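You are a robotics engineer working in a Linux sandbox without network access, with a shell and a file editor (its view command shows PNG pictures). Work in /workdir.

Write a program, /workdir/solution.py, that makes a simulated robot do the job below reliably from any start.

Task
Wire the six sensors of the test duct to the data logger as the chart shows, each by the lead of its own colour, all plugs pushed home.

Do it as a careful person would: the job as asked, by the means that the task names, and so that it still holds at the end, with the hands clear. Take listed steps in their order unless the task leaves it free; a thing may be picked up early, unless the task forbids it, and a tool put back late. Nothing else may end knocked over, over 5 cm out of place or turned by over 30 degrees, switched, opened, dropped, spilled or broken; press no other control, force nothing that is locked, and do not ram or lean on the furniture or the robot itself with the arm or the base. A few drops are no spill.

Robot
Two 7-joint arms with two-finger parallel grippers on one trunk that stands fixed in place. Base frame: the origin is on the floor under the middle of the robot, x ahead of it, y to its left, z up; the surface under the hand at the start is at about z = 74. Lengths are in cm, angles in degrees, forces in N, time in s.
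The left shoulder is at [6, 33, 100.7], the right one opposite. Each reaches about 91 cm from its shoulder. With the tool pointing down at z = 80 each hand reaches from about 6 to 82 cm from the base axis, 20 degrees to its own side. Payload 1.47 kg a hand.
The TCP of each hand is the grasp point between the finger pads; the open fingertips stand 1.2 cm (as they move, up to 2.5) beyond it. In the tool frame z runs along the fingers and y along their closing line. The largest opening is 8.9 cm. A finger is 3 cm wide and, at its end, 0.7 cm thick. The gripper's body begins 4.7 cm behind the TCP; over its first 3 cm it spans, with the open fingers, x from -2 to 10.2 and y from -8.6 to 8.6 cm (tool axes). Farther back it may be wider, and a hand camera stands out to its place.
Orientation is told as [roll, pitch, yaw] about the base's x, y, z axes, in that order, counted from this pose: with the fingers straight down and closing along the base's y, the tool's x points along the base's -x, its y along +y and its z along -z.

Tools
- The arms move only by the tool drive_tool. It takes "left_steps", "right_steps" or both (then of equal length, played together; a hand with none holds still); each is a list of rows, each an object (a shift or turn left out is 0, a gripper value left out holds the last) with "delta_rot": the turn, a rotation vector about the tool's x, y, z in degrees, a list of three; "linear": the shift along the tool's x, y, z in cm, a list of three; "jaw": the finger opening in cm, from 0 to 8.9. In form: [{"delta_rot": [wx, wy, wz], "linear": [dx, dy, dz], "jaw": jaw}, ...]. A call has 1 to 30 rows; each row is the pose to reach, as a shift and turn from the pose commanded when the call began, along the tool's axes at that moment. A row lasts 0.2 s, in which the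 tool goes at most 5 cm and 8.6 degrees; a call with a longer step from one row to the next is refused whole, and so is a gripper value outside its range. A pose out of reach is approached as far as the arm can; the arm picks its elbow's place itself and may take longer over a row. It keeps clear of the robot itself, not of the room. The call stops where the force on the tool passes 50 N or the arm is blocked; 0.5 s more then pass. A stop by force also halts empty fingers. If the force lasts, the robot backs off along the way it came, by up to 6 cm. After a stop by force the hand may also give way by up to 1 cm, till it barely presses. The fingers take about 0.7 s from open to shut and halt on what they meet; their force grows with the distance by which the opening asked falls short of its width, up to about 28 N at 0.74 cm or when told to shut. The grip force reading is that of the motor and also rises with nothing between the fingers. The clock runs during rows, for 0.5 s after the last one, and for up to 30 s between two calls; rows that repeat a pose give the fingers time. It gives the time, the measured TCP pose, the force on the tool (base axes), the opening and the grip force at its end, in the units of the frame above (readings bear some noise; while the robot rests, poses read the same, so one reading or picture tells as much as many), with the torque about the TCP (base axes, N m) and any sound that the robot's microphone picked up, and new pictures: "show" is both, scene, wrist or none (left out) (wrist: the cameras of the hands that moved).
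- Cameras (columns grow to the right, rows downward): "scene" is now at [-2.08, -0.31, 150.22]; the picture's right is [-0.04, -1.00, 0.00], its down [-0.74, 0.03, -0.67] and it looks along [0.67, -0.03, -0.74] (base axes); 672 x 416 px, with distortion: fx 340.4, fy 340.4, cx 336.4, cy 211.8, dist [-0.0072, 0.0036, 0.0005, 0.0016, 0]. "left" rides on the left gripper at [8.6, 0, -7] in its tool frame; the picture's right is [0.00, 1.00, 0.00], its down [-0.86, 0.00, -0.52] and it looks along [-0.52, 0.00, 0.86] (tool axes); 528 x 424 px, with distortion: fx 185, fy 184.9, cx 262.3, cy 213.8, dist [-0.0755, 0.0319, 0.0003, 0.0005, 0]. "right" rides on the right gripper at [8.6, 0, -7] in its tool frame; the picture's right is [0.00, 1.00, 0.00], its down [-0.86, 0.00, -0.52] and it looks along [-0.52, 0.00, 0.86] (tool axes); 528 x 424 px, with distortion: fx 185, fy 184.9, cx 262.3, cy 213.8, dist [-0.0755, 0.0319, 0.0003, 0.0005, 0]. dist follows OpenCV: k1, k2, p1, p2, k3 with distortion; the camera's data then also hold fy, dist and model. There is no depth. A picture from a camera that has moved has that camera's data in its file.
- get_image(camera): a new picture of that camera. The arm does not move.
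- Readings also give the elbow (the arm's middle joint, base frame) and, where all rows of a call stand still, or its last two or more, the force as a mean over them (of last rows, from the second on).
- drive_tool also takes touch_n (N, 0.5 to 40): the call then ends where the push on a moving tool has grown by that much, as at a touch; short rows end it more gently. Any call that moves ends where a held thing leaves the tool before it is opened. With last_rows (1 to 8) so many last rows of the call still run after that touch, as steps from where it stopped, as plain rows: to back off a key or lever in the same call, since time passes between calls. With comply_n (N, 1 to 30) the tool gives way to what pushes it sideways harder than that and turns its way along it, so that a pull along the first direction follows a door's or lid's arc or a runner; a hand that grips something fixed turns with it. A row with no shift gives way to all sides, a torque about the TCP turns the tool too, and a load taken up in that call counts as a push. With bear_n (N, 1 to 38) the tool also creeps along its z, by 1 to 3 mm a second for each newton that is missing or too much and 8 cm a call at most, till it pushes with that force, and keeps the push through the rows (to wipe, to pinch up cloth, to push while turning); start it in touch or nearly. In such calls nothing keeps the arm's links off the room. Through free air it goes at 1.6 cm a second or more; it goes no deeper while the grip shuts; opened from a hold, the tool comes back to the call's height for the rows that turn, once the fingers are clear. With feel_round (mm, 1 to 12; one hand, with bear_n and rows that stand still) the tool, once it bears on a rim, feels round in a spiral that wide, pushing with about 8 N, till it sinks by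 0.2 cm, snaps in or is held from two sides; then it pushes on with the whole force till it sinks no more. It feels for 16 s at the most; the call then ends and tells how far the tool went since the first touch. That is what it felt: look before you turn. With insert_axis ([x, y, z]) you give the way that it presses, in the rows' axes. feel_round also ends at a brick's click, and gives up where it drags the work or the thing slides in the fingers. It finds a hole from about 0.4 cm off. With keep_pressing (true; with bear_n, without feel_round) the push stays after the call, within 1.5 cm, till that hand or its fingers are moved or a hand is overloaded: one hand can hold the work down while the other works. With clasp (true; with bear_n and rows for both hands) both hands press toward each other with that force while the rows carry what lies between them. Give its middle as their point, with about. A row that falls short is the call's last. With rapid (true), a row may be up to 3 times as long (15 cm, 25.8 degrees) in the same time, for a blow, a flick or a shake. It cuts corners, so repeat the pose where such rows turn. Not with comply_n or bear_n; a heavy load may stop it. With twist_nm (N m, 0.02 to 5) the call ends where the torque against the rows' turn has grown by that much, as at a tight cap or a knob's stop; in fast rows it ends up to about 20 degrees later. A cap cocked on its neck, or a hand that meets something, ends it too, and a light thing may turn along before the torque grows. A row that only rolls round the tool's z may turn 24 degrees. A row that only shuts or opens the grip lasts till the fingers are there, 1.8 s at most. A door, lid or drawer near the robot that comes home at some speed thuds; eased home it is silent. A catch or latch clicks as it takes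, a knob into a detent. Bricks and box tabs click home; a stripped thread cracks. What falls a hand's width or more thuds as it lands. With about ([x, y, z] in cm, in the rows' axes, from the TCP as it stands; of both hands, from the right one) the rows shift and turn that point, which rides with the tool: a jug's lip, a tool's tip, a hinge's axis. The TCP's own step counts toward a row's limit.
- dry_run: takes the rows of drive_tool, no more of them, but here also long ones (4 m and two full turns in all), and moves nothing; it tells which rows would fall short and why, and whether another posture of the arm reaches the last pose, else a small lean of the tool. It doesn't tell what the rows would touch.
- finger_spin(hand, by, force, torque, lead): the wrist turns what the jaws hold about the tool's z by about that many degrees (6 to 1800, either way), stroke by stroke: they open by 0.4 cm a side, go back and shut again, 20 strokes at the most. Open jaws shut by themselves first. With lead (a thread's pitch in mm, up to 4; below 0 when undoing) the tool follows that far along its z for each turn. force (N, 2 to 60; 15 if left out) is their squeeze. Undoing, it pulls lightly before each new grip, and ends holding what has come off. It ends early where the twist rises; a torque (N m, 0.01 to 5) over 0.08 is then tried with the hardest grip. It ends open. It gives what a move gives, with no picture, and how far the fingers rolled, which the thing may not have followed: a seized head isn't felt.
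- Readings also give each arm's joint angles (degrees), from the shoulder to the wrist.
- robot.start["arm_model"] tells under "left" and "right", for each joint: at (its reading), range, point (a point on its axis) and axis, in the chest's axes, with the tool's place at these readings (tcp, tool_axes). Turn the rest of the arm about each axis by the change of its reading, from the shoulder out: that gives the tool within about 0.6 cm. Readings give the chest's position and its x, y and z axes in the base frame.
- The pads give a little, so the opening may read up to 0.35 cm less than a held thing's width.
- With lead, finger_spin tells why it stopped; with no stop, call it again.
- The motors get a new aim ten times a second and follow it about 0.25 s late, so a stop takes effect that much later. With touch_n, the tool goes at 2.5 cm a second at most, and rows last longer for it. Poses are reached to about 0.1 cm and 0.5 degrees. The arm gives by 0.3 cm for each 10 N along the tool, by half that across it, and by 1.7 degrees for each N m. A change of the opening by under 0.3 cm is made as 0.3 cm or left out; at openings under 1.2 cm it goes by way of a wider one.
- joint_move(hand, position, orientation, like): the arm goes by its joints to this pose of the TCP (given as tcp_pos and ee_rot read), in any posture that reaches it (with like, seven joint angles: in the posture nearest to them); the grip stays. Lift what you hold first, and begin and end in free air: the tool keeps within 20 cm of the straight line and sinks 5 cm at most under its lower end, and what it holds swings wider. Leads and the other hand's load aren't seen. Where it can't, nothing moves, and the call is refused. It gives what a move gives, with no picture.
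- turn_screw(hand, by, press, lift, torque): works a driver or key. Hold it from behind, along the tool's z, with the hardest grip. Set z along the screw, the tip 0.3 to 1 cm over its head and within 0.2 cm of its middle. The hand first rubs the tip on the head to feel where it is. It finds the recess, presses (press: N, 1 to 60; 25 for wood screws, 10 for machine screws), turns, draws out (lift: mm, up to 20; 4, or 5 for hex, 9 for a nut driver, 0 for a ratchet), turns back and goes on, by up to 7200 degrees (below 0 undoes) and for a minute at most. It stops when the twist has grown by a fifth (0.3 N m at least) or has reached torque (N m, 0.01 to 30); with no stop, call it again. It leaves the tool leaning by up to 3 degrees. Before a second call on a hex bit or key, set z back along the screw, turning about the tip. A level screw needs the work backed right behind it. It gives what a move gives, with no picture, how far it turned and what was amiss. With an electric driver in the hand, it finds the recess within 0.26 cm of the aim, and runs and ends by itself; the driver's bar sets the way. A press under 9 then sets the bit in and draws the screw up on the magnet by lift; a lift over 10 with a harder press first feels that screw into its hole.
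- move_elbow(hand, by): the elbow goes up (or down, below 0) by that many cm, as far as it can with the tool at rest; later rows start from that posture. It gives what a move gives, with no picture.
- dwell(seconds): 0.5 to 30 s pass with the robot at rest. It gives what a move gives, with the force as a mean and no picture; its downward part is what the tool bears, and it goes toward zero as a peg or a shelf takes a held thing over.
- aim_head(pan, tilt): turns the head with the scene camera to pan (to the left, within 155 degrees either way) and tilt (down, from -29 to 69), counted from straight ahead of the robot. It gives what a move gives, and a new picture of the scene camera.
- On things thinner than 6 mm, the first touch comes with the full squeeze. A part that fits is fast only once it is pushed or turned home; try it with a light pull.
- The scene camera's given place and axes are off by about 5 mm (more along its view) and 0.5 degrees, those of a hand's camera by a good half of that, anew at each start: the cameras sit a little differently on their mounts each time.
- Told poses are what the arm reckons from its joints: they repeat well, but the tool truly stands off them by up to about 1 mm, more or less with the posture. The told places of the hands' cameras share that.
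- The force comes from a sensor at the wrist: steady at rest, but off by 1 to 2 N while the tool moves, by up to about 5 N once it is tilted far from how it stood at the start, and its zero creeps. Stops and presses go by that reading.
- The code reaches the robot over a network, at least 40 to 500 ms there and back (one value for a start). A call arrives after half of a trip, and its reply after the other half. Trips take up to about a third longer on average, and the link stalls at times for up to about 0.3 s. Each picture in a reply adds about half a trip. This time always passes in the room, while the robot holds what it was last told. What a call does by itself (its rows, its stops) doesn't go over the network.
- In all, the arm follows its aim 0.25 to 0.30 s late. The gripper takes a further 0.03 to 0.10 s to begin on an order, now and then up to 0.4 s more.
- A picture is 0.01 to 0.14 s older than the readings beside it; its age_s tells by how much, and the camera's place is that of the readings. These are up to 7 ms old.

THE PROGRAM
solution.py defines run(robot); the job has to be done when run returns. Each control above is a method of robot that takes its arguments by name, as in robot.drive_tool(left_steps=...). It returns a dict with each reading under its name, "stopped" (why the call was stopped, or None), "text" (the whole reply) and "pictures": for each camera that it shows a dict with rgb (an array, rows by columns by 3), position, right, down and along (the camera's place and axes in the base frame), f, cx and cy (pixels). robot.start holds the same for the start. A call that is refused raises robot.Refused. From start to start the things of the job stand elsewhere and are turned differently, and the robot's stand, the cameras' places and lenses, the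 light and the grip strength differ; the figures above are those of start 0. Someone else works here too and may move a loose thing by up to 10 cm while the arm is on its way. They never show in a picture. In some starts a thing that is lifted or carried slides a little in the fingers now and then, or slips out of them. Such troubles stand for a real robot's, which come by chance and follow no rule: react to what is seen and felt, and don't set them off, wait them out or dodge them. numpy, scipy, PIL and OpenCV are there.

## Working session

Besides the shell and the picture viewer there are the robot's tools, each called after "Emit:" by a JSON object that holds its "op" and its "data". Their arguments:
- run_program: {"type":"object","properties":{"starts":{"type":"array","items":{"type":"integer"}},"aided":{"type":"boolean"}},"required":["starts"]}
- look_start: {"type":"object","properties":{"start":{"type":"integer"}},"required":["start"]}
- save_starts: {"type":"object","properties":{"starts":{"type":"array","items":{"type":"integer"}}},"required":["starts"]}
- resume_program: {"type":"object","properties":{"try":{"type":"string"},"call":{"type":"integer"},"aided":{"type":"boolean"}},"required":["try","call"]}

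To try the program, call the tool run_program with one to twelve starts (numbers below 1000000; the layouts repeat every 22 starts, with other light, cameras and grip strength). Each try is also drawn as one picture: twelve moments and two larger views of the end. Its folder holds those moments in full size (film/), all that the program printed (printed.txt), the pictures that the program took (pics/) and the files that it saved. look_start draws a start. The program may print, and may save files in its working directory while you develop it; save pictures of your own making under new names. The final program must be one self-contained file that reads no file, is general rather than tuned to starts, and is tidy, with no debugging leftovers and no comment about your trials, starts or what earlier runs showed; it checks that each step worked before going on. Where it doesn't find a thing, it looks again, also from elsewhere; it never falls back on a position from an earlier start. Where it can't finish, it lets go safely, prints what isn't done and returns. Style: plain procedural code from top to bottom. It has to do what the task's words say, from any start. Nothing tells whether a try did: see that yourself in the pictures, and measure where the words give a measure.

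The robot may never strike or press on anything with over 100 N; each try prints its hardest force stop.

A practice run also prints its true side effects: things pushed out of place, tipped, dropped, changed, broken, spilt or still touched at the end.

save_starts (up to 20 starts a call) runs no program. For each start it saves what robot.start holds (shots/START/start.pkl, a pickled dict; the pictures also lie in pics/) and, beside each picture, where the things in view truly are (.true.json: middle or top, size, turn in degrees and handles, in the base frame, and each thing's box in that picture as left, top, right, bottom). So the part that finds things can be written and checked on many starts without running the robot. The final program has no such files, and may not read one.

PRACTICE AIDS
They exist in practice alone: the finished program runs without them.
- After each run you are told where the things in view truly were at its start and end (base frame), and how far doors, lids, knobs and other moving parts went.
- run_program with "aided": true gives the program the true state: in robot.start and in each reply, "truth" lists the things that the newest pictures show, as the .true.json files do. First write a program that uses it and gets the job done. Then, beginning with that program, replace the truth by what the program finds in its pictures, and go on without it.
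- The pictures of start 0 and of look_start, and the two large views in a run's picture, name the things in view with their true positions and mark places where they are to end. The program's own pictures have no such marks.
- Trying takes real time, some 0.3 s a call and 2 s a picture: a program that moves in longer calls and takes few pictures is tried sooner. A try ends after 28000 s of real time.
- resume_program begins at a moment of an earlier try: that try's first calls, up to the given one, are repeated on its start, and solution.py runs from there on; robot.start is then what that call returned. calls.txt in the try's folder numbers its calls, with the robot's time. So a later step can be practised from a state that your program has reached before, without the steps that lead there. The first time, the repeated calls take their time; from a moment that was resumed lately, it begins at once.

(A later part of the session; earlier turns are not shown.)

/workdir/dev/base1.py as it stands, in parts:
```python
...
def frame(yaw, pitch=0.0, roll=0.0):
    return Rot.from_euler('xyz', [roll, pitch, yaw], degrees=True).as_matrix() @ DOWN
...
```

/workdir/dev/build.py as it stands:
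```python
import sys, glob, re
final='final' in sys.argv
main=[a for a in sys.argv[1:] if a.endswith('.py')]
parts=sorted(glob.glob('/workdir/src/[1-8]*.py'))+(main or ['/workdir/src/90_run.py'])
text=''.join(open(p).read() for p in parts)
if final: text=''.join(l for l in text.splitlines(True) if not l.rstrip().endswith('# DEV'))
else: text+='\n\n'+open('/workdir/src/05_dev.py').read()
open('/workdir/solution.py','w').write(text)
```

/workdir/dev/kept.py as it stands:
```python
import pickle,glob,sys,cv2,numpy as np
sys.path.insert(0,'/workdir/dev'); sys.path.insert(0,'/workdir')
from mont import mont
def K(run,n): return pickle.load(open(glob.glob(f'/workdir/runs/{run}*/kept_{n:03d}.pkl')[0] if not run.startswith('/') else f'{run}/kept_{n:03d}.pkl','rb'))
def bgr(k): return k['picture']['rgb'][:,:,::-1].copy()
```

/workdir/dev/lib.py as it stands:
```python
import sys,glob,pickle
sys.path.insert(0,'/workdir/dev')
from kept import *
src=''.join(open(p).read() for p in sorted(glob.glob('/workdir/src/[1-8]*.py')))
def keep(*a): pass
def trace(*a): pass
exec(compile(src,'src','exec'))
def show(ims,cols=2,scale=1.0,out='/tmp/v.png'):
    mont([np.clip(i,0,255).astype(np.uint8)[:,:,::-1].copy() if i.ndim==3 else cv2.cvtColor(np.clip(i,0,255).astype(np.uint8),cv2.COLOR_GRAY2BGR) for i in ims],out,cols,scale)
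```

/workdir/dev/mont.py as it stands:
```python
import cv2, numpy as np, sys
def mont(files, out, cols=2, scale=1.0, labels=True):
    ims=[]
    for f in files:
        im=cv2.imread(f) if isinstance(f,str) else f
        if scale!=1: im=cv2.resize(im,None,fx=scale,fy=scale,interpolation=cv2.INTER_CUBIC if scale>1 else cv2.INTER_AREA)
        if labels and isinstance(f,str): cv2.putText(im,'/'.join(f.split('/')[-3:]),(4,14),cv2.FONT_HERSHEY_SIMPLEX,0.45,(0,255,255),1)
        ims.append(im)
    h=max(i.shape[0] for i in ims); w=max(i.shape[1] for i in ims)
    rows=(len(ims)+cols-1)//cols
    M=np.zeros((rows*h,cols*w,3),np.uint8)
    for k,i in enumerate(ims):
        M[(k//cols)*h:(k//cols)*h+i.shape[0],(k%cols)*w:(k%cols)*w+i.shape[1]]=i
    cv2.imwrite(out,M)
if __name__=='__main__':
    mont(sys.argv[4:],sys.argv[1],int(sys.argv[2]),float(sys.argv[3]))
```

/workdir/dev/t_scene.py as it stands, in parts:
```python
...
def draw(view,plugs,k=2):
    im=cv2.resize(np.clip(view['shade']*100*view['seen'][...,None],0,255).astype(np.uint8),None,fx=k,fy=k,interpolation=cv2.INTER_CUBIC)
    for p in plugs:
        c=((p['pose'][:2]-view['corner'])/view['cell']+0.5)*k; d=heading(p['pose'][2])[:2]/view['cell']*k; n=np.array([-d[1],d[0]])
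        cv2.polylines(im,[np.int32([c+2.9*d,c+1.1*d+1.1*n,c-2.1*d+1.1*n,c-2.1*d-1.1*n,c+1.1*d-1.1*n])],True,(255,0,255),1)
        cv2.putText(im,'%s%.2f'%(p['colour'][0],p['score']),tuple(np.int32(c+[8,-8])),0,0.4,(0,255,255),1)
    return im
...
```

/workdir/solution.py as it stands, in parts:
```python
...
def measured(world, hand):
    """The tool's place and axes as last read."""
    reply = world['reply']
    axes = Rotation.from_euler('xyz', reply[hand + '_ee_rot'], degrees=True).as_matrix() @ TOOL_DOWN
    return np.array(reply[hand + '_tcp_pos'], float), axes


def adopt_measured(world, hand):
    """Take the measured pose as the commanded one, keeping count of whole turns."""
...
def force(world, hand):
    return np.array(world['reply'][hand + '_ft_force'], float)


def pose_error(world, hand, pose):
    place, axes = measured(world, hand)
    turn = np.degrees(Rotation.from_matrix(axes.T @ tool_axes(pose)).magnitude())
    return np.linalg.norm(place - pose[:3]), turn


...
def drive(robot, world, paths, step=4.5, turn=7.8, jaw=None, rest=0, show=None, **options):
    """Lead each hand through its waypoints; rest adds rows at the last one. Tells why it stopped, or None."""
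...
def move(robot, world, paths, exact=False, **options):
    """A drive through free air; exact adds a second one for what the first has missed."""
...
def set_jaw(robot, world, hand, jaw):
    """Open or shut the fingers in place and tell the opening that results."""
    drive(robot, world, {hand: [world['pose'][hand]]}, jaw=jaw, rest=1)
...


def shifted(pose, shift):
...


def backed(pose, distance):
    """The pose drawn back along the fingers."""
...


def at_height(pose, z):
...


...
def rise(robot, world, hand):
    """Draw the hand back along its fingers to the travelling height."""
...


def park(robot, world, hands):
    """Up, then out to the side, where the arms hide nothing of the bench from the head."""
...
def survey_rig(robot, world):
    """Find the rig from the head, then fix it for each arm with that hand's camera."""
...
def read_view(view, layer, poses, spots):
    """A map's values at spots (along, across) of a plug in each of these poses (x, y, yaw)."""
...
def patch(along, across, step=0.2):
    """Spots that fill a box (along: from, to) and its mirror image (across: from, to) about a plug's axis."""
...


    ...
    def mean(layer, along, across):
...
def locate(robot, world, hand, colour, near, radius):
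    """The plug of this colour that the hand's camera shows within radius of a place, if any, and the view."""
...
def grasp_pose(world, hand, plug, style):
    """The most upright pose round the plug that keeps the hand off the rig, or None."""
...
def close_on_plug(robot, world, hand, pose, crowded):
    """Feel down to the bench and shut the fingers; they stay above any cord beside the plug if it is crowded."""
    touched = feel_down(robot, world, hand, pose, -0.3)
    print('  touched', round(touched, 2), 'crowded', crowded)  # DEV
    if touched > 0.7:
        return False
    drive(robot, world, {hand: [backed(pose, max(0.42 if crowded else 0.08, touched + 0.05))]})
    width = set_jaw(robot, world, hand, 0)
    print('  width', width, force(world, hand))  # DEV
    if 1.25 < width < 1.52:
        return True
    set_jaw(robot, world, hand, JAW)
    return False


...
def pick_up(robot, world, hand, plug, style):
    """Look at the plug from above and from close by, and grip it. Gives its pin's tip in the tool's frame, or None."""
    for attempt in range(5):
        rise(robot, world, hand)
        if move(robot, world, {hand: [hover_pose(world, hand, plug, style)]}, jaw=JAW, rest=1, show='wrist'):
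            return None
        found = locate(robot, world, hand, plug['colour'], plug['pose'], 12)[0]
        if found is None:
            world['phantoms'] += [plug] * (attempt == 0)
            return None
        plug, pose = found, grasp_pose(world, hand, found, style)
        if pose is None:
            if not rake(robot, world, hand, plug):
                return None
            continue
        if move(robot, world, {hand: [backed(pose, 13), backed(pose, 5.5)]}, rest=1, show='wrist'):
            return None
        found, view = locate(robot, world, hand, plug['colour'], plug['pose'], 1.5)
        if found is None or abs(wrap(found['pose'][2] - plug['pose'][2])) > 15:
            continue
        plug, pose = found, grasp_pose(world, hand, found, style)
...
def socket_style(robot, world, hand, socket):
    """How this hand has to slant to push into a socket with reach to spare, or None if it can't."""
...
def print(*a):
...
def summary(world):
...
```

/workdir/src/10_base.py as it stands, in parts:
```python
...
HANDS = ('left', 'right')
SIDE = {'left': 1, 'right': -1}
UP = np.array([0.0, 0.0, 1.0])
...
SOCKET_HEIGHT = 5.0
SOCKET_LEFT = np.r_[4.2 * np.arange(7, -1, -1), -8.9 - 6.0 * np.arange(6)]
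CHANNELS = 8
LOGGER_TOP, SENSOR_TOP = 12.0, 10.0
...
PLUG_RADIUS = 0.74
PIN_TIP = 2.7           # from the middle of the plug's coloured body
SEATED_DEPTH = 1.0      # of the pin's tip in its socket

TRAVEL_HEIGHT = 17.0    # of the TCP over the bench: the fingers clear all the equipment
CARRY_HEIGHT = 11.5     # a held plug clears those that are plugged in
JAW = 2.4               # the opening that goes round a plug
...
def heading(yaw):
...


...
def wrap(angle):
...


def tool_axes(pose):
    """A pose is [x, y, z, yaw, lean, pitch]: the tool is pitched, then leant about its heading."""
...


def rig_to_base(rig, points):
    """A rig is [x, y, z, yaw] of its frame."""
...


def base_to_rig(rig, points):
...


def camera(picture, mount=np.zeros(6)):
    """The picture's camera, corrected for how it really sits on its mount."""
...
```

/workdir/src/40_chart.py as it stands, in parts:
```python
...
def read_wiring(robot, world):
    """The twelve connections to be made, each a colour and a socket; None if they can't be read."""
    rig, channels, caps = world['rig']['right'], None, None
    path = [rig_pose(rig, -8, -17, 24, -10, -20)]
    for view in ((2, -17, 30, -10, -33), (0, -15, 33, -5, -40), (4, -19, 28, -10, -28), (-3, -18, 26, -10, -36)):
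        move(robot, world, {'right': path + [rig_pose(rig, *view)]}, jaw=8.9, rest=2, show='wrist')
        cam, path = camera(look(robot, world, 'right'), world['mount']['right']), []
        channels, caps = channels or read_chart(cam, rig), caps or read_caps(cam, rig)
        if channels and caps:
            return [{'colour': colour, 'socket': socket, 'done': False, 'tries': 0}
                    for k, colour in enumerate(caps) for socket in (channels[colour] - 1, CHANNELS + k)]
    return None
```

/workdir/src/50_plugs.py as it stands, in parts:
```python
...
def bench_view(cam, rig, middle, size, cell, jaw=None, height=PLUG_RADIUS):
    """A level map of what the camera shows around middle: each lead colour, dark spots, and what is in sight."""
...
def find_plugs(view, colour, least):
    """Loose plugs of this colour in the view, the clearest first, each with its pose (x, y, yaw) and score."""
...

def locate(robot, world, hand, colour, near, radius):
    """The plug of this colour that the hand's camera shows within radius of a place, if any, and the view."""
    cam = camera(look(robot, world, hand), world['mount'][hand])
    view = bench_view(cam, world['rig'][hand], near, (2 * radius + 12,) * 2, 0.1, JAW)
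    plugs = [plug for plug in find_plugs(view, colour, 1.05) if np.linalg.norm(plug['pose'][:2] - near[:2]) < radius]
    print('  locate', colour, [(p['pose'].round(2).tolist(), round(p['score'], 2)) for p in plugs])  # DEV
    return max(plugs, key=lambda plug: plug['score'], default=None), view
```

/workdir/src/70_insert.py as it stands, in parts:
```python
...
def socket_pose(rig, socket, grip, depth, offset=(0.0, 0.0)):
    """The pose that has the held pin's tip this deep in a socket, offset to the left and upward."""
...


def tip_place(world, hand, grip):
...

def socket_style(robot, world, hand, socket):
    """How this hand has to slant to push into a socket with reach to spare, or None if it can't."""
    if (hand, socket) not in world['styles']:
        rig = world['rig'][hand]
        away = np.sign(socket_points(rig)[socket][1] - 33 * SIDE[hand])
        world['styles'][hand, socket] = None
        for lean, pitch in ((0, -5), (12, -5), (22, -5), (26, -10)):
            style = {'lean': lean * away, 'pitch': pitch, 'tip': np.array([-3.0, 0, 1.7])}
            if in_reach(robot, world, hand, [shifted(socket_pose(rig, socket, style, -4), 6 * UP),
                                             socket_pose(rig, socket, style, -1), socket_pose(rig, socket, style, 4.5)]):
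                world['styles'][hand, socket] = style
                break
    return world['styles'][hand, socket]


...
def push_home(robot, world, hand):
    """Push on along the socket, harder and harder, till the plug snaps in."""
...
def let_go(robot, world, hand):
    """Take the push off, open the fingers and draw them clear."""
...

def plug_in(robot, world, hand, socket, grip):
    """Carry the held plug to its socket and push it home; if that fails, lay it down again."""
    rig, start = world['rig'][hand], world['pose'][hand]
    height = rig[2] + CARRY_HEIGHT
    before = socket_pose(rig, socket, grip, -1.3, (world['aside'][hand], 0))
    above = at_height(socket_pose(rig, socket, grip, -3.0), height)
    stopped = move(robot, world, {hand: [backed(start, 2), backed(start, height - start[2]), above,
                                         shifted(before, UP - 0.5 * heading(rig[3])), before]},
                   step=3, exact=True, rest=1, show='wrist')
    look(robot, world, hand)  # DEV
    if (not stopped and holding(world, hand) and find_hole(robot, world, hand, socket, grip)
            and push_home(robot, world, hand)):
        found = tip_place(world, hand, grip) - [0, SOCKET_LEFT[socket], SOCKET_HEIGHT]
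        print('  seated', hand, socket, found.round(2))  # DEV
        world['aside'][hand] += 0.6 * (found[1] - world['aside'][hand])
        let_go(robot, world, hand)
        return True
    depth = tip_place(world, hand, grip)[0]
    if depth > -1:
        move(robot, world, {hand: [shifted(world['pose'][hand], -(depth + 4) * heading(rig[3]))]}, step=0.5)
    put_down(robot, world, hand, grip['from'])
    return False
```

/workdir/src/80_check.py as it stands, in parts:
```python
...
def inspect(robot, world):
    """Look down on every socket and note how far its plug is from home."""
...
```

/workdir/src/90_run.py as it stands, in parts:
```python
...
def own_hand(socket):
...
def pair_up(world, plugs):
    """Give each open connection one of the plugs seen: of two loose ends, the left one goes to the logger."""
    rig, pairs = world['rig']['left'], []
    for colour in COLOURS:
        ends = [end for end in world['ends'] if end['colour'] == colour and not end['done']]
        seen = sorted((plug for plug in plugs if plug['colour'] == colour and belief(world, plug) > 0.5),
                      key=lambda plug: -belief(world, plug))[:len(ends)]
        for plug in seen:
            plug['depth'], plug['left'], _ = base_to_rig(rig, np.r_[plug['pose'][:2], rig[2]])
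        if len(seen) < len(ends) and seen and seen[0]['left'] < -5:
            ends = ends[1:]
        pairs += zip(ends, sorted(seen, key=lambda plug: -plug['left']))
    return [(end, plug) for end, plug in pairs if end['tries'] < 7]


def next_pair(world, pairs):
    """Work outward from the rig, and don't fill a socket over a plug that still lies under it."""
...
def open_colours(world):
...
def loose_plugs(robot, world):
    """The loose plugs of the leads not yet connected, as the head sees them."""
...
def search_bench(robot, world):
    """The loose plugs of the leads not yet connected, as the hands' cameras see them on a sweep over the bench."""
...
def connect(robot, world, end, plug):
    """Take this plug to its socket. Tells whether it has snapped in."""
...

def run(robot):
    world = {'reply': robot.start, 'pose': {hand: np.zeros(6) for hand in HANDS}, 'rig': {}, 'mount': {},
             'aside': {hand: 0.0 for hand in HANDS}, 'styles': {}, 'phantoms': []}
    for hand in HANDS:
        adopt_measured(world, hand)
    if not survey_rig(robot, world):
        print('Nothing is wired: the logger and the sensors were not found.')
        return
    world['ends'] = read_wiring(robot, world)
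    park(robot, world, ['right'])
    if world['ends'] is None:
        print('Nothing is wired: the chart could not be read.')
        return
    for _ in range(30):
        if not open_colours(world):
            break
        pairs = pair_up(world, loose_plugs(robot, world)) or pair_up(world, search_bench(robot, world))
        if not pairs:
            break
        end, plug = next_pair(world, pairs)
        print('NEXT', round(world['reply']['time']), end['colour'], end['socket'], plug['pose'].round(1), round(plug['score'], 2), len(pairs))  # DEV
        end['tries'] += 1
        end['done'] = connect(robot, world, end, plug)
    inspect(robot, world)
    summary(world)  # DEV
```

```bash
cd /workdir && cp src/60_grasp.py dev/60_grasp_v1.py && cat > src/60_grasp.py <<'EOF'


# ---------------------------------------------------------------- taking a plug from the bench

def hand_outline(jaw):
    """Points on the fingers, the gripper's body and the hand camera, in the tool's frame."""
    points = []
    for z in np.arange(2.5, -12.1, -0.68):
        wide = np.interp(-z, [-2.5, 0, 4.3], [jaw / 2 + 0.7, jaw / 2 + 1.5, 6.4])
        thick = np.interp(-z, [1, 4.3], [1.5, 2.2])
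        points += [[x, y, z] for x in np.array([-1, 0, 1]) * np.interp(-z, [1, 4.3], [1.5, 0.7]) for y in (-wide, wide)]
        points += [[x, y, z] for x in (-thick, thick) for y in np.linspace(-1, 1, 7) * min(wide, 4)]
    points += [[x, y, z] for x in (5, 7.5, 10.2) for y in (-2.4, -1, 0, 1, 2.4) for z in (-4.7, -7, -10)]
    return np.array(points + [[-5.7, y, z] for y in (-2.5, 0, 2.5) for z in (-8.6, -11)])


def clearance(world, hand, poses, jaw=JAW):
    """The least gap between the hand in these poses and the logger, the sensors and what is plugged in."""
    boxes = [[[0, -3.2, -1], [14, 32.5, LOGGER_TOP]], [[0, -41.2, -1], [14, -3.2, SENSOR_TOP]]]
    for end in world['ends']:
        if end['done']:
            middle = np.array([-2.1, SOCKET_LEFT[end['socket']], SOCKET_HEIGHT])
            boxes.append([middle - [2.1, 0.75, 0.75], middle + [2.1, 0.75, 0.75]])
    boxes, outline = np.array(boxes), hand_outline(jaw)
    points = base_to_rig(world['rig'][hand], np.concatenate([pose[:3] + outline @ tool_axes(pose).T for pose in poses]))
    gaps = np.maximum(boxes[:, 0] - points[:, None], points[:, None] - boxes[:, 1])
    return np.linalg.norm(np.maximum(gaps, 0), axis=-1).min()


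def hand_yaw(hand, yaw):
    """The same heading, counted the way round that this hand's wrist can turn."""
    return wrap(yaw - 140 * SIDE[hand]) + 140 * SIDE[hand]


def bench_pose(rig, place, angles, jaw):
    """The pose with the fingertips on the bench and their middle line through a plug's axis at place."""
    axes = tool_axes(np.r_[0, 0, 0, angles])
    tips = np.array([[x, side * (jaw / 2 + 0.7), 2.5] for x in (-1.5, 1.5) for side in (1, -1)])
    height = -(tips @ axes[2]).min()
    return np.r_[place[:2] - axes[:2, 2] * (PLUG_RADIUS - height) / axes[2, 2], rig[2] + height, angles]


def plan_grasp(world, hand, plug, style):
    """The most upright pose round the plug that keeps the hand off the rig, and the opening for it; or None.

    Only an upright grasp holds firmly enough for plugging in; a slanting one serves to draw the plug away from the rig.
    """
    place = plug['pose'][:2] - 0.15 * heading(plug['pose'][2])[:2]
    upright = [(0, style['pitch']), (5, style['pitch']), (10, style['pitch']), (14, style['pitch']), (0, -11), (8, -11)]
    slanting = [(20, 0), (0, -18), (26, 0), (14, -18), (32, 0), (26, -14), (39, 0), (36, -12)]
    for slants, jaw, margin in ((upright, JAW, 0.45), (slanting, NARROW_JAW, 0.45), (slanting, NARROW_JAW, 0.02)):
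        for lean, pitch in slants:
            for side in (1, -1):
                pose = bench_pose(world['rig'][hand], place, [hand_yaw(hand, plug['pose'][2]), side * lean, pitch], jaw)
                if clearance(world, hand, [backed(pose, back) for back in (0, 1.5, 3, 5.5)], jaw) > margin:
                    return {'pose': pose, 'jaw': jaw, 'firm': slants is upright}
    return None


def hover_pose(world, hand, plug, style):
    yaw = hand_yaw(hand, plug['pose'][2])
    return np.r_[plug['pose'][:2], world['rig'][hand][2] + TRAVEL_HEIGHT, yaw, 0, style['pitch']]


def feel_down(robot, world, hand, pose, height):
    """Lower the open fingers to this height over a pose, or till they touch. Tells the height reached."""
    if not move(robot, world, {hand: [backed(pose, 1.9)]}, exact=True):
        drive(robot, world, {hand: [backed(pose, height)]}, step=0.28, touch_n=3)
    return measured(world, hand)[0][2] - pose[2]


def close_on_plug(robot, world, hand, grasp, crowded):
    """Feel down to the bench and shut the fingers; they stay above any cord beside the plug if it is crowded."""
    touched = feel_down(robot, world, hand, grasp['pose'], -0.3)
    print('  touched', round(touched, 2), 'crowded', crowded)  # DEV
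    if touched > 0.7:
        return False
    lift = max(0.42 if crowded else 0.08, touched + 0.05) if grasp['firm'] else touched - 0.15
    drive(robot, world, {hand: [backed(grasp['pose'], lift)]})
    width = set_jaw(robot, world, hand, 0)
    print('  width', width, force(world, hand))  # DEV
    if holding(world, hand) and not (crowded and grasp['firm'] and width > 1.52):
        return True
    set_jaw(robot, world, hand, grasp['jaw'])
    return False


def holding(world, hand):
    return 1.0 < world['reply'][hand + '_gripper_width'] < 1.65


def draw_out(robot, world, hand, plug, view, pose):
    """Take the held plug from beside the rig to a clear spot of the open bench and let it go there."""
    rig = world['rig'][hand]
    depth = base_to_rig(rig, np.r_[plug['pose'][:2], rig[2]])[0]
    shifts = np.array([(goal - depth) * heading(rig[3]) - back * heading(plug['pose'][2])
                       for goal in np.arange(-9, -14.1, -1) for back in (0, 2, 4)])
    busy = read_view(view, view['busy'] * (1 - view['maps'][plug['colour']]), plug['pose'] + shifts,
                     patch((-3, 3), (0.1, 2.3))).mean(1)
    goal = shifted(pose, shifts[(busy + 0.004 * np.linalg.norm(shifts, axis=1)).argmin()])
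    print('  draw out', round(depth, 1), goal.round(1))  # DEV
    move(robot, world, {hand: [backed(pose, 2.5), backed(goal, 2.5), shifted(goal, 0.6 * UP)]}, step=1.5)
    print('  still', world['reply'][hand + '_gripper_width'])  # DEV
    set_jaw(robot, world, hand, JAW)
    return {**plug, 'pose': plug['pose'] + np.r_[goal[:2] - pose[:2], 0]}


def rake(robot, world, hand, plug):
    """With shut, slanting fingers, draw the cord of a plug that can't be gripped away from the rig."""
    rig = world['rig'][hand]
    angles = [rig[3] + 90 * SIDE[hand], -39 * SIDE[hand], 0]
    for back in (5, 6.5, 8, 9.5, 11, 14, 18):
        left = base_to_rig(rig, np.r_[plug['pose'][:2], rig[2]] - back * heading(plug['pose'][2]))[1]
        start = bench_pose(rig, rig_to_base(rig, [-1.15, left, 0]), angles, 0)
        if clearance(world, hand, [backed(start, up) for up in (0, 2, 4, 7)], 0) > 0.1:
            break
    else:
        return False
    print('  rake', back, round(left, 1))  # DEV
    if not move(robot, world, {hand: [backed(start, 16), backed(start, 3)]}, jaw=0):
        low = backed(start, feel_down(robot, world, hand, start, -0.3))
        drive(robot, world, {hand: [low, shifted(low, -9 * heading(rig[3]))]}, step=0.6, rest=1)
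    move(robot, world, {hand: [shifted(world['pose'][hand], 1.5 * heading(rig[3]) + UP)]})
    return True


def nudge(robot, world, hand, plug, view, pose):
    """Straddle a crowded plug, above the cords, and shove it aside to where the bench is clearer."""
    def busy(along, across):
        spots = patch(along, across, 0.15)
        values = read_view(view, view['busy'], plug['pose'], spots)[0]
        return np.array([values[spots[:, 1] > 0].mean(), values[spots[:, 1] < 0].mean()])

    ahead, leftward = heading(plug['pose'][2]), heading(plug['pose'][2] + 90)
    shoves = np.array([2.3 * leftward, -2.3 * leftward])
    costs = busy((-2, 2), (0.95, 1.9)) + busy((-2.5, 2.5), (1.9, 3.9))
    for k, shove in enumerate(shoves):
        depth = base_to_rig(world['rig'][hand], pose[:3] + shove)[0]
        costs[k] += (clearance(world, hand, [backed(shifted(pose, shove), up) for up in (0, 3, 6)]) < 0.45) + (depth < -31)
    if costs.min() >= 1:
        return
    for along in sorted((0, -1.6, 1.6, -2.8, 2.8),
                        key=lambda along: busy((along - 1.6, along + 1.6), (1.1, 2.0)).sum() + 0.12 * abs(along))[:3]:
        start = shifted(pose, along * ahead)
        if clearance(world, hand, [backed(start, 0.7), backed(shifted(start, shoves[costs.argmin()]), 0.7)]) < 0.3:
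            continue
        move(robot, world, {hand: [backed(world['pose'][hand], 2.0)]})
        height = feel_down(robot, world, hand, start, 0.7)
        print('  nudge', costs.round(2), along, round(height, 2))  # DEV
        if height < 1.0:
            low = backed(start, height + 0.05)
            drive(robot, world, {hand: [low, shifted(low, shoves[costs.argmin()])]}, step=0.4, rest=1)
            return


def pick_up(robot, world, hand, plug, style):
    """Look at the plug from above and from close by, and grip it. Gives its pin's tip in the tool's frame, or None."""
    for attempt in range(5):
        rise(robot, world, hand)
        if move(robot, world, {hand: [hover_pose(world, hand, plug, style)]}, jaw=JAW, rest=1, show='wrist'):
            return None
        found, wide_view = locate(robot, world, hand, plug['colour'], plug['pose'], 12)
        if found is None:
            world['phantoms'] += [plug] * (attempt == 0)
            return None
        plug, grasp = found, plan_grasp(world, hand, found, style)
        if grasp is None:
            if not rake(robot, world, hand, plug):
                return None
            continue
        if move(robot, world, {hand: [backed(grasp['pose'], 13), backed(grasp['pose'], 5.5)]}, jaw=grasp['jaw'],
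                rest=1, show='wrist'):
            return None
        found, view = locate(robot, world, hand, plug['colour'], plug['pose'], 1.5)
        if found is None or abs(wrap(found['pose'][2] - plug['pose'][2])) > 15:
            continue
        plug, grasp = found, plan_grasp(world, hand, found, style)
        if grasp is None:
            continue
        beside = read_view(view, view['busy'], plug['pose'], patch((-1.8, 1.5), (1.0, 1.7), 0.14)).mean()
        print('  grasp', grasp['pose'].round(2), 'beside', round(float(beside), 3))  # DEV
        move(robot, world, {hand: [backed(grasp['pose'], 3.5)]}, jaw=grasp['jaw'])
        if not close_on_plug(robot, world, hand, grasp, beside > 0.03):
            if grasp['firm']:
                nudge(robot, world, hand, plug, view, grasp['pose'])
            else:
                rise(robot, world, hand)
                rake(robot, world, hand, plug)
        elif not grasp['firm']:
            plug = draw_out(robot, world, hand, plug, wide_view, grasp['pose'])
        else:
            place, axes = measured(world, hand)
            tip = np.r_[plug['pose'][:2], world['rig'][hand][2] + PLUG_RADIUS] + PIN_TIP * heading(plug['pose'][2])
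            return {**style, 'tip': (axes.T @ (tip - place)) * [1, 0, 1], 'pitch': grasp['pose'][5], 'from': grasp['pose']}
    return None


def put_down(robot, world, hand, pose):
    """Lay the held plug on the bench at a grasp's pose and let go."""
    height = world['rig'][hand][2] + CARRY_HEIGHT
    if holding(world, hand):
        move(robot, world, {hand: [at_height(world['pose'][hand], height), backed(pose, height - pose[2]),
                                   backed(pose, 2.0)]}, step=3)
    if holding(world, hand) and pose_error(world, hand, pose)[0] < 3:
        drive(robot, world, {hand: [pose]}, step=0.3, touch_n=3)
    set_jaw(robot, world, hand, JAW)
EOF
sed -i "s/^JAW = 2.4 .*/&\nNARROW_JAW = 1.75       # the opening that gets between a plug and the panel/" src/10_base.py
cat > dev/mkworld.py <<'EOF'
# usage: mkworld.py RUN KEPT body.py  -> builds solution.py whose run() starts from that world
import sys; sys.path.insert(0,'/workdir/dev')
from kept import K
import numpy as np, subprocess
w=K(sys.argv[1],int(sys.argv[2]))['world']
def lit(v):
    if isinstance(v,np.ndarray): return 'np.array(%r)'%v.tolist()
    if isinstance(v,dict): return '{'+', '.join('%s: %s'%(lit(k),lit(x)) for k,x in v.items())+'}'
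    if isinstance(v,list): return '['+', '.join(map(lit,v))+']'
    if isinstance(v,tuple): return '('+', '.join(map(lit,v))+',)'
    if isinstance(v,np.generic): return repr(v.item())
    return repr(v)
main=open('/workdir/src/90_run.py').read()
main+='\n\ndef run(robot):\n    world = %s\n    world["reply"] = robot.start\n    world["styles"] = {}\n    for hand in HANDS:\n        adopt_measured(world, hand)\n'%lit(w)
main+=''.join('    '+l for l in open(sys.argv[3]))
open('/tmp/main.py','w').write(main)
subprocess.run(['python3','/workdir/dev/build.py','/tmp/main.py'])
EOF
cat > /tmp/body.py <<'EOF'
plug={'colour':'yellow','pose':np.array([69.2,-58.5,-85.]),'score':1}
style=socket_style(robot,world,'right',9)
print(pick_up(robot,world,'right',plug,style))
EOF
python3 dev/mkworld.py 009_start14 11 /tmp/body.py
```

```text
(no output)
```

Emit:
{"op": "resume_program", "data": {"try": "009_start14", "call": 16, "aided": true}}

```text
start 14: the program ran to its end; ended at 74 s after 24 calls; force stops 0; side effects: lg yellow lead b is still touched; picture: runs/010_start14/film.png
truly, at the start (base frame, cm): red lead middle [52.7, -10.8, 74.4]; red plug middle [55.6, 24.6, 74.7], turned -173.0 degrees; red plug middle [48.5, -46.1, 74.7], turned 0.0 degrees; yellow lead middle [66.2, -23.1, 74.4]; yellow plug middle [62.3, 12.8, 74.7], turned 178.0 degrees; yellow plug middle [69.3, -59.2, 74.7], turned 5.0 degrees; green lead middle [43.1, -8.1, 74.3]; green plug middle [42.2, 29.3, 74.7], turned -178.0 degrees; green plug middle [44.0, -45.5, 74.7], turned 1.0 degrees; blue lead middle [51.4, -15.9, 74.3]; blue plug middle [49.8, 18.4, 74.7], turned -19.0 degrees; blue plug middle [53.4, -51.1, 74.7], turned -177.0 degrees; white lead middle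 [49.0, -22.5, 74.3]; white plug middle [53.1, 12.0, 74.7], turned -25.0 degrees; white plug middle [49.8, -58.4, 74.7], turned 174.0 degrees; orange lead middle [62.9, -20.2, 74.3]
truly, at the end (base frame, cm): red lead middle [52.7, -10.8, 74.4]; red plug middle [55.6, 24.6, 74.7], turned -173.0 degrees; red plug middle [48.5, -46.1, 74.7], turned 0.0 degrees; yellow lead middle [63.2, -23.3, 74.4]; yellow plug middle [62.3, 12.8, 74.7], turned 179.0 degrees; yellow plug middle [61.9, -59.2, 74.7], turned 8.0 degrees; green lead middle [43.1, -8.1, 74.3]; green plug middle [42.2, 29.3, 74.7], turned -178.0 degrees; green plug middle [44.0, -45.5, 74.7], turned 1.0 degrees; blue lead middle [51.4, -15.9, 74.3]; blue plug middle [49.8, 18.4, 74.7], turned -19.0 degrees; blue plug middle [53.4, -51.1, 74.7], turned -177.0 degrees; white lead middle [49.0, -22.5, 74.3]; white plug middle [53.1, 12.0, 74.7], turned -25.0 degrees; white plug middle [49.8, -58.4, 74.7], turned 174.0 degrees; orange lead middle [62.9, -20.2, 74.3]
```

```bash
cd /workdir && sed 's/ j \[[^]]*\]//' runs/010_start14/log.txt | cut -c1-140
```

```text
    39.3 r 69.20 -58.50 90.98 -85 0 -5 err -0.04 -0.04 0.07 0.3 F [0.2, 0.2, 0.0] w 2.35 
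  [pic 0 right]
  locate yellow [([69.2, -58.44, -85.0], 1.71)]
    41.9 r 63.97 -58.75 81.19 -85 39 0 err -0.01 0.02 -0.07 0.3 F [0.5, 1.5, -0.1] w 1.75 
  [pic 1 right]
  locate yellow [([69.42, -58.58, -82.0], 1.67)]
  grasp [ 67.64 -58.68  76.92 -82.    39.     0.  ] beside 0.115
    42.9 r 65.46 -58.99 79.64 -82 39 0 err 0.03 -0.12 -0.01 0.3 F [0.4, 1.0, -0.4] w 1.75 
    43.7 r 66.46 -58.85 78.40 -82 39 0 err 0.00 0.02 0.00 0.2 F [0.0, 1.2, 0.0] w 1.75 
    46.0 r 67.83 -58.65 76.69 -82 39 0 err -0.01 0.02 0.11 0.2 F [0.2, 0.6, 0.8] w 1.75 
  touched -0.12 crowded True
    46.9 r 67.81 -58.66 76.71 -82 39 0 err 0.00 0.06 0.09 0.2 F [0.2, 0.4, 1.0] w 1.75 
    48.3 r 67.81 -58.66 76.71 -82 39 0 err -0.04 0.11 0.27 0.5 F [-0.7, 1.2, 3.0] w 0.0 
  width 0.0 [-0.7  1.2  3. ]
    49.6 r 67.81 -58.66 76.71 -82 39 0 err -0.10 0.10 0.11 0.3 F [-1.6, 0.9, 1.6] w 1.85 
    51.4 r 56.35 -60.27 91.00 -82 39 0 err -0.08 0.08 0.02 0.4 F [0.6, 1.2, -0.6] w 1.8 
  rake 5 -38.5
    53.0 r 66.04 -53.63 78.70 -90 39 0 err 0.04 0.04 0.05 0.3 F [0.9, 1.5, -0.4] w 0.0 
    53.8 r 66.73 -53.63 77.84 -90 39 0 err 0.02 0.06 0.04 0.2 F [0.6, 0.7, -0.5] w 0.0 
    54.7 r 66.73 -53.63 77.84 -90 39 0 err 0.03 -0.00 0.01 0.5 F [0.5, 1.2, 0.0] w 0.0 
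    57.0 r 68.12 -53.63 76.13 -90 39 0 err -0.27 -0.01 0.42 0.2 F [0.5, 0.9, 0.9] w 0.0 stopped in row 8 (right hand): the force on the tool
    61.0 r 58.81 -53.62 76.51 -90 39 0 err -0.05 0.03 0.02 0.4 F [1.7, 0.8, 3.2] w 0.0 
    62.0 r 60.31 -53.63 77.51 -90 39 0 err -0.07 0.07 -0.09 0.5 F [0.4, 1.1, 0.2] w 0.0 
    63.6 r 49.28 -53.41 91.00 -90 39 -0 err -0.00 -0.05 0.05 0.1 F [0.4, 1.1, -0.4] w 0.0 
    65.7 r 69.42 -58.58 90.98 -82 0 -5 err 0.06 0.14 -0.13 0.6 F [0.5, 0.2, 0.5] w 2.4 
  [pic 2 right]
  locate yellow [([61.66, -58.52, -83.0], 1.79)]
    67.5 r 61.56 -57.73 82.09 -83 0 -5 err 0.01 -0.11 -0.02 0.3 F [0.2, -0.2, -0.2] w 2.4 
  [pic 3 right]
  locate yellow [([61.7, -58.58, -81.5], 1.88)]
  grasp [ 61.65 -58.27  76.61 -81.5    0.    -5.  ] beside 0.0
    68.4 r 61.61 -57.97 80.09 -82 0 -5 err 0.04 0.03 0.08 0.2 F [0.2, 0.5, 0.2] w 2.4 
    69.2 r 61.63 -58.11 78.50 -82 0 -5 err -0.02 0.03 -0.04 0.3 F [0.2, -0.2, -0.3] w 2.4 
    71.6 r 61.66 -58.29 76.31 -82 0 -5 err 0.00 -0.03 0.24 0.2 F [0.0, 0.0, 0.0] w 2.4 stopped in row 8 (right hand): the force on the tool 
  touched -0.06 crowded False
    72.4 r 61.65 -58.26 76.69 -82 0 -5 err -0.01 -0.05 -0.02 0.3 F [0.4, 0.4, 0.3] w 2.4 
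    73.7 r 61.65 -58.26 76.69 -82 0 -5 err 0.03 0.04 -0.03 0.3 F [0.4, 0.5, 0.1] w 1.4 
  width 1.4 [0.4 0.5 0.1]
{'lean': np.float64(0.0), 'pitch': np.float64(-5.0), 'tip': array([-2.87882439, -0.        ,  2.19452449]), 'from': array([ 61.65350131, -58
         0.        ,  -5.        ])}
```

```bash
cd /workdir && cp src/60_grasp.py dev/60_grasp_v2.py && cp dev/60_grasp_v1.py src/60_grasp.py && sed -i '/^NARROW_JAW/d' src/10_base.py && python3 - <<'EOF'
def sub(path, old, new):
    t=open(path).read(); assert t.count(old)==1,(path,old,t.count(old)); open(path,'w').write(t.replace(old,new))
P='/workdir/src/60_grasp.py'
t=open(P).read()
v2=open('/workdir/dev/60_grasp_v2.py').read()
t=v2[:v2.index('def hand_yaw(')]+t[t.index('def hand_yaw('):]
a=t.index('def rake('); b=t.index('def feel_down(')
t=t[:a]+t[b:]
t=t.replace('def nudge(','''def rake(robot, world, hand, plug, view):
    """With shut, slanting fingers, draw the cord of a plug that lies too near the rig out on to the open bench."""
    rig = world['rig'][hand]
    inward = heading(rig[3])
    for x, y, yaw in trace_cord(view, plug):
        across = heading(yaw + 90) * np.sign(heading(yaw + 90) @ inward + 1e-6)
        depth, left, _ = base_to_rig(rig, np.array([x, y, rig[2]]) + (2.4 - across @ inward) * across)
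        start = bench_pose(rig, rig_to_base(rig, [min(depth, -1.15), left, 0]),
                           [rig[3] + 90 * SIDE[hand], -39 * SIDE[hand], 0], 0)
        if depth < 1.0 and clearance(world, hand, [backed(start, up) for up in (0, 2, 4, 7)], 0) > 0.1:
            break
    else:
        return False
    back = np.linalg.norm([x, y] - plug['pose'][:2])
    stroke = -(across + inward) / np.linalg.norm(across + inward) * max(min(depth, -1.15) + 8.5, 3 + 0.6 * back)
    print('  rake', round(back, 1), round(depth, 1), round(left, 1), stroke.round(1))  # DEV
    if not move(robot, world, {hand: [backed(start, 16), backed(start, 3)]}, jaw=0):
        low = backed(start, feel_down(robot, world, hand, start, -0.4) + 0.05)
        drive(robot, world, {hand: [low, shifted(low, stroke)]}, step=0.6, rest=1)
        move(robot, world, {hand: [shifted(world['pose'][hand], UP - 1.2 * stroke / np.linalg.norm(stroke))]})
    return True


def nudge(''')
t=t.replace('''        found = locate(robot, world, hand, plug['colour'], plug['pose'], 12)[0]
''','''        found, view = locate(robot, world, hand, plug['colour'], plug['pose'], 12)
''').replace("rake(robot, world, hand, plug):\n                return None","rake(robot, world, hand, plug, view):\n                return None")
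t=t.replace("if 1.25 < width < 1.52:","if 1.25 < width < (1.52 if crowded else 1.62):")
open(P,'w').write(t)
sub('/workdir/src/50_plugs.py','def locate(','''def trace_cord(view, plug):
    """Poses along the plug's cord, a centimetre apart, as far as it can be followed."""
    pose = plug['pose'] - np.r_[3.5 * heading(plug['pose'][2])[:2], 0]
    poses = []
    for _ in range(22):
        options = pose + np.array([[0, 0, turn] for turn in range(-35, 36, 5)])
        fits = read_view(view, view['maps'][plug['colour']], options, patch((-2.6, -0.4), (0.0, 0.2))).mean(1)
        if fits.max() < 0.15:
            break
        pose = options[fits.argmax()]
        pose = pose - np.r_[heading(pose[2])[:2], 0]
        poses.append(pose)
    return poses


def locate(''')
EOF
cat > /tmp/t2.py <<'EOF'
import sys; sys.path.insert(0,'/workdir/dev')
from t_scene import *
ims=[]
for run,n,hand,col,near in (('009_start14',11,'right','yellow',(69.2,-58.5)),('009_start14',81,'right','yellow',(67.8,-49)),('009_start14',76,'left','orange',(66.4,11)),('009_start14',27,'right','blue',(53.3,-50.3)),('008_start0',40,'right','white',(48.3,-45.9)),('008_start0',19,'left','yellow',(65.6,32))):
    k=K(run,n); w=k['world']; cam=camera(k['picture'],w['mount'][hand])
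    view=bench_view(cam,w['rig'][hand],near,(36,36),0.1,JAW)
    p=find_plugs(view,col,1.05)[:1]; im=draw(view,p,1)
    for q in trace_cord(view,p[0]): cv2.circle(im,tuple(np.int32((q[:2]-view['corner'])/0.1)),2,(255,0,255),-1)
    ims.append(im)
show(ims,3,1.2)
EOF
python3 /tmp/t2.py
```

```text
(no output)
```

View /tmp/v.png

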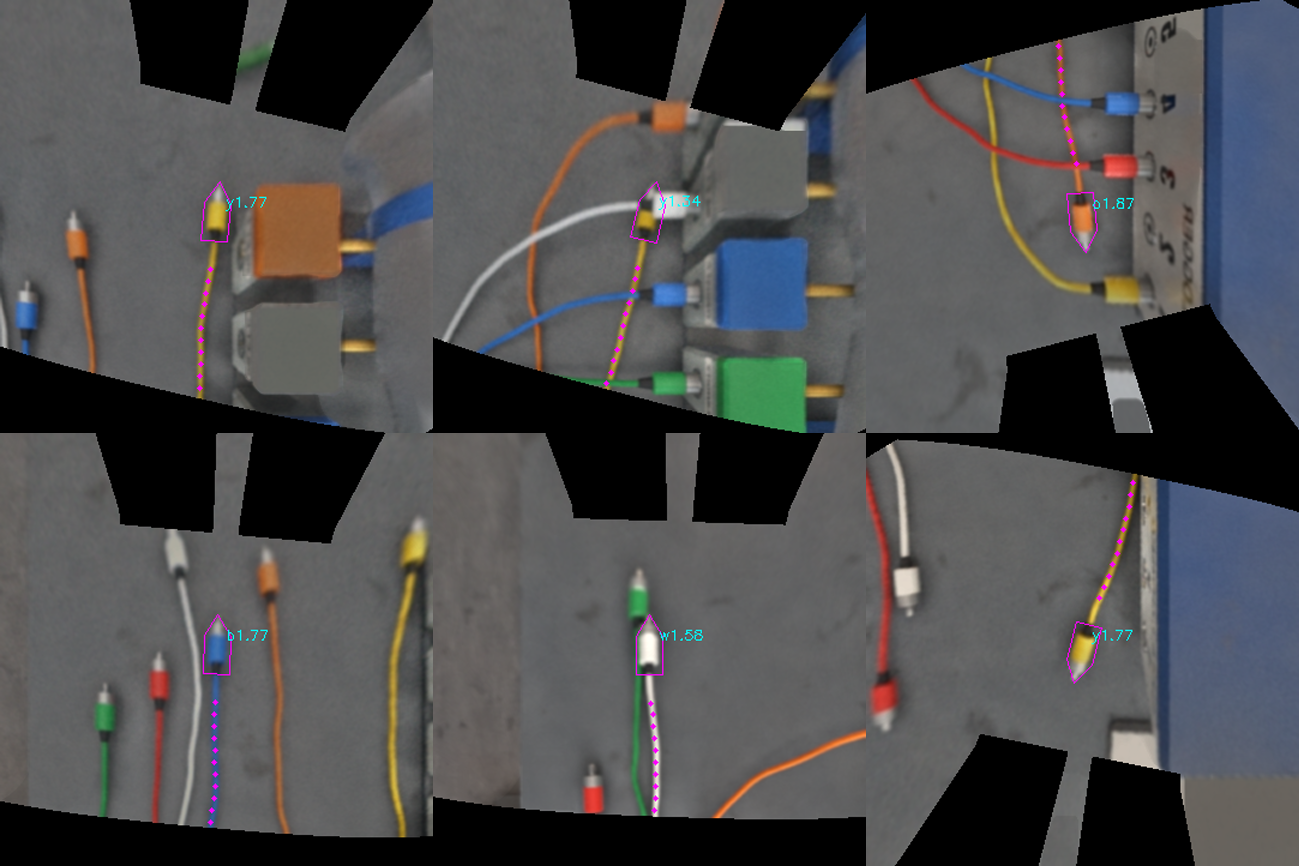

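```bash
cd /workdir && python3 - <<'EOF'
def sub(path, old, new):
    t=open(path).read(); assert t.count(old)==1,(path,old,t.count(old)); open(path,'w').write(t.replace(old,new))
P='/workdir/src/60_grasp.py'
sub(P,'''def pick_up(''','''def look_from_above(robot, world, hand, plug, style):
    """Find the plug again near where it was seen, from over it or else from nearer the robot. Gives it and the view."""
    rise(robot, world, hand)
    for aside in (0, 7):
        pose = shifted(hover_pose(world, hand, plug, style), -aside * heading(world['rig'][hand][3]))
        move(robot, world, {hand: [pose]}, jaw=JAW, rest=1, show='wrist')
        found, view = locate(robot, world, hand, plug['colour'], plug['pose'], 12)
        if found:
            return found, view
    world['phantoms'].append(plug)
    return None, view


def pick_up(''')
t=open(P).read()
a=t.index("    for attempt in range(5):"); b=t.index("        if pose is None:\n            if not rake(")
t=t[:a]+'''    for _ in range(5):
        plug, view = look_from_above(robot, world, hand, plug, style)
        if plug is None:
            return None
        pose = grasp_pose(world, hand, plug, style)
'''+t[b:]
open(P,'w').write(t)

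P='/workdir/src/70_insert.py'
sub(P,"np.array([-3.0, 0, 1.7])","np.array([-2.85, 0, 2.0])")
sub(P,'''def plug_in(''','''def withdraw(robot, world, hand, grip):
    """Draw a plug that didn't go home back from the panel and lay it down where it can be taken anew."""
    depth = tip_place(world, hand, grip)[0]
    if depth > -2:
        move(robot, world, {hand: [shifted(world['pose'][hand], -(depth + 4) * heading(world['rig'][hand][3]))]}, step=0.5)
    put_down(robot, world, hand, grip['from'])


def plug_in(''')
sub(P,'''    depth = tip_place(world, hand, grip)[0]
    if depth > -1:
        move(robot, world, {hand: [shifted(world['pose'][hand], -(depth + 4) * heading(rig[3]))]}, step=0.5)
    put_down(robot, world, hand, grip['from'])
    return False
''','''    withdraw(robot, world, hand, grip)
    return False
''')
open('/workdir/src/80_check.py','a').write('''

def reseat(robot, world, end):
    """Grip a plug that sits in its socket without having snapped in, and push it home. Tells whether it is."""
    hand = own_hand(end['socket'])
    rig, style = world['rig'][hand], socket_style(robot, world, hand, end['socket'])
    if style is None:
        return False
    spare = rig_to_base(rig, [-14, SOCKET_LEFT[end['socket']], 0])
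    grip = {**style, 'from': bench_pose(rig, spare, [rig[3], 0, style['pitch']], JAW)}
    pose = socket_pose(rig, end['socket'], grip, SEATED_DEPTH - end['gap'], (world['aside'][hand], 0))
    home = False
    if not move(robot, world, {hand: [backed(pose, 11), backed(pose, 4)]}, jaw=JAW) \\
            and feel_down(robot, world, hand, pose, 0) < 0.4:
        set_jaw(robot, world, hand, 0)
        home = holding(world, hand) and (push_home(robot, world, hand) or end['gap'] < PROUD)
        if not home:
            withdraw(robot, world, hand, grip)
    let_go(robot, world, hand)
    park(robot, world, [hand])
    return home


def check_sockets(robot, world):
    """Tells whether every plug is seen to be home; puts right, or marks as open, those that aren't."""
    inspect(robot, world)
    doubtful = [end for end in world['ends'] if not end['done'] or end['gap'] is None or end['gap'] > PROUD]
    for end in doubtful:
        end['done'] = end['gap'] is not None and reseat(robot, world, end)
    return not doubtful
''')
sub('/workdir/src/10_base.py',"SEATED_DEPTH = 1.0      # of the pin's tip in its socket\n","SEATED_DEPTH = 1.0      # of the pin's tip in its socket\nPROUD = 0.5             # a plug that stands out this much further hasn't snapped in\n")
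P='/workdir/src/90_run.py'
t=open(P).read()
a=t.index('def run(')
t=t[:a]+'''def connect_loose_plugs(robot, world):
    """Plug in one loose end after another, looking anew each time, since the leads drag each other along."""
    while open_colours(world):
        pairs = pair_up(world, loose_plugs(robot, world)) or pair_up(world, search_bench(robot, world))
        if not pairs:
            return
        end, plug = next_pair(world, pairs)
        print('NEXT', round(world['reply']['time']), end['colour'], end['socket'], plug['pose'].round(1), round(plug['score'], 2), len(pairs))  # DEV
        end['tries'] += 1
        end['done'] = connect(robot, world, end, plug)


def wire(robot, world):
    if not survey_rig(robot, world):
        print('Nothing is wired: the logger and the sensors were not found.')
        return
    world['ends'] = read_wiring(robot, world)
    park(robot, world, ['right'])
    if not world['ends']:
        print('Nothing is wired: the chart could not be read.')
        return
    for _ in range(3):
        connect_loose_plugs(robot, world)
        if check_sockets(robot, world):
            print('All six leads are plugged home at both ends.')
            return


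def run(robot):
    world = {'reply': robot.start, 'pose': {hand: np.zeros(6) for hand in HANDS}, 'rig': {}, 'mount': {},
             'aside': {hand: 0.0 for hand in HANDS}, 'styles': {}, 'phantoms': [], 'ends': []}
    for hand in HANDS:
        adopt_measured(world, hand)
    try:
        wire(robot, world)
    except robot.Refused as refusal:
        print(f'The job is broken off, since the robot refused a move: {refusal}')
        for hand in HANDS:
            adopt_measured(world, hand)
            let_go(robot, world, hand)
    for end in world['ends']:
        if not end['done']:
            place = f"logger channel {end['socket'] + 1}" if end['socket'] < CHANNELS else 'its sensor'
            print(f"Not done: the {end['colour']} lead is not plugged home at {place}.")
    summary(world)  # DEV
'''
t=t.replace("end['tries'] < 7]","end['tries'] < 9]")
open(P,'w').write(t)
sub('/workdir/src/40_chart.py',"    return None\n","    return []\n") if False else None
t=open('/workdir/src/40_chart.py').read()
t=t[:t.rindex('    return None')]+'    return []\n'
t=t.replace("each a colour and a socket; None if they can't be read","each a colour and a socket; none if they can't be read")
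open('/workdir/src/40_chart.py','w').write(t)
EOF
sed -n '/^def pick_up/,/^def holding/p' src/60_grasp.py; python3 dev/build.py; python3 -m pyflakes solution.py 2>/dev/null | head
```

```text
def pick_up(robot, world, hand, plug, style):
    """Look at the plug from above and from close by, and grip it. Gives its pin's tip in the tool's frame, or None."""
    for _ in range(5):
        plug, view = look_from_above(robot, world, hand, plug, style)
        if plug is None:
            return None
        pose = grasp_pose(world, hand, plug, style)
        if pose is None:
            if not rake(robot, world, hand, plug, view):
                return None
            continue
        if move(robot, world, {hand: [backed(pose, 13), backed(pose, 5.5)]}, rest=1, show='wrist'):
            return None
        found, view = locate(robot, world, hand, plug['colour'], plug['pose'], 1.5)
        if found is None or abs(wrap(found['pose'][2] - plug['pose'][2])) > 15:
            continue
        plug, pose = found, grasp_pose(world, hand, found, style)
        if pose is None:
            continue
        beside = read_view(view, view['busy'], plug['pose'], patch((-1.8, 1.5), (1.0, 1.7), 0.14)).mean()
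        print('  grasp', pose.round(2), 'beside', round(float(beside), 3))  # DEV
        if close_on_plug(robot, world, hand, pose, beside > 0.03):
            place, axes = measured(world, hand)
            tip = np.r_[plug['pose'][:2], world['rig'][hand][2] + PLUG_RADIUS] + PIN_TIP * heading(plug['pose'][2])
            return {**style, 'tip': (axes.T @ (tip - place)) * [1, 0, 1], 'pitch': pose[5], 'from': pose}
        nudge(robot, world, hand, plug, view, pose)
    return None


def holding(world, hand):
```

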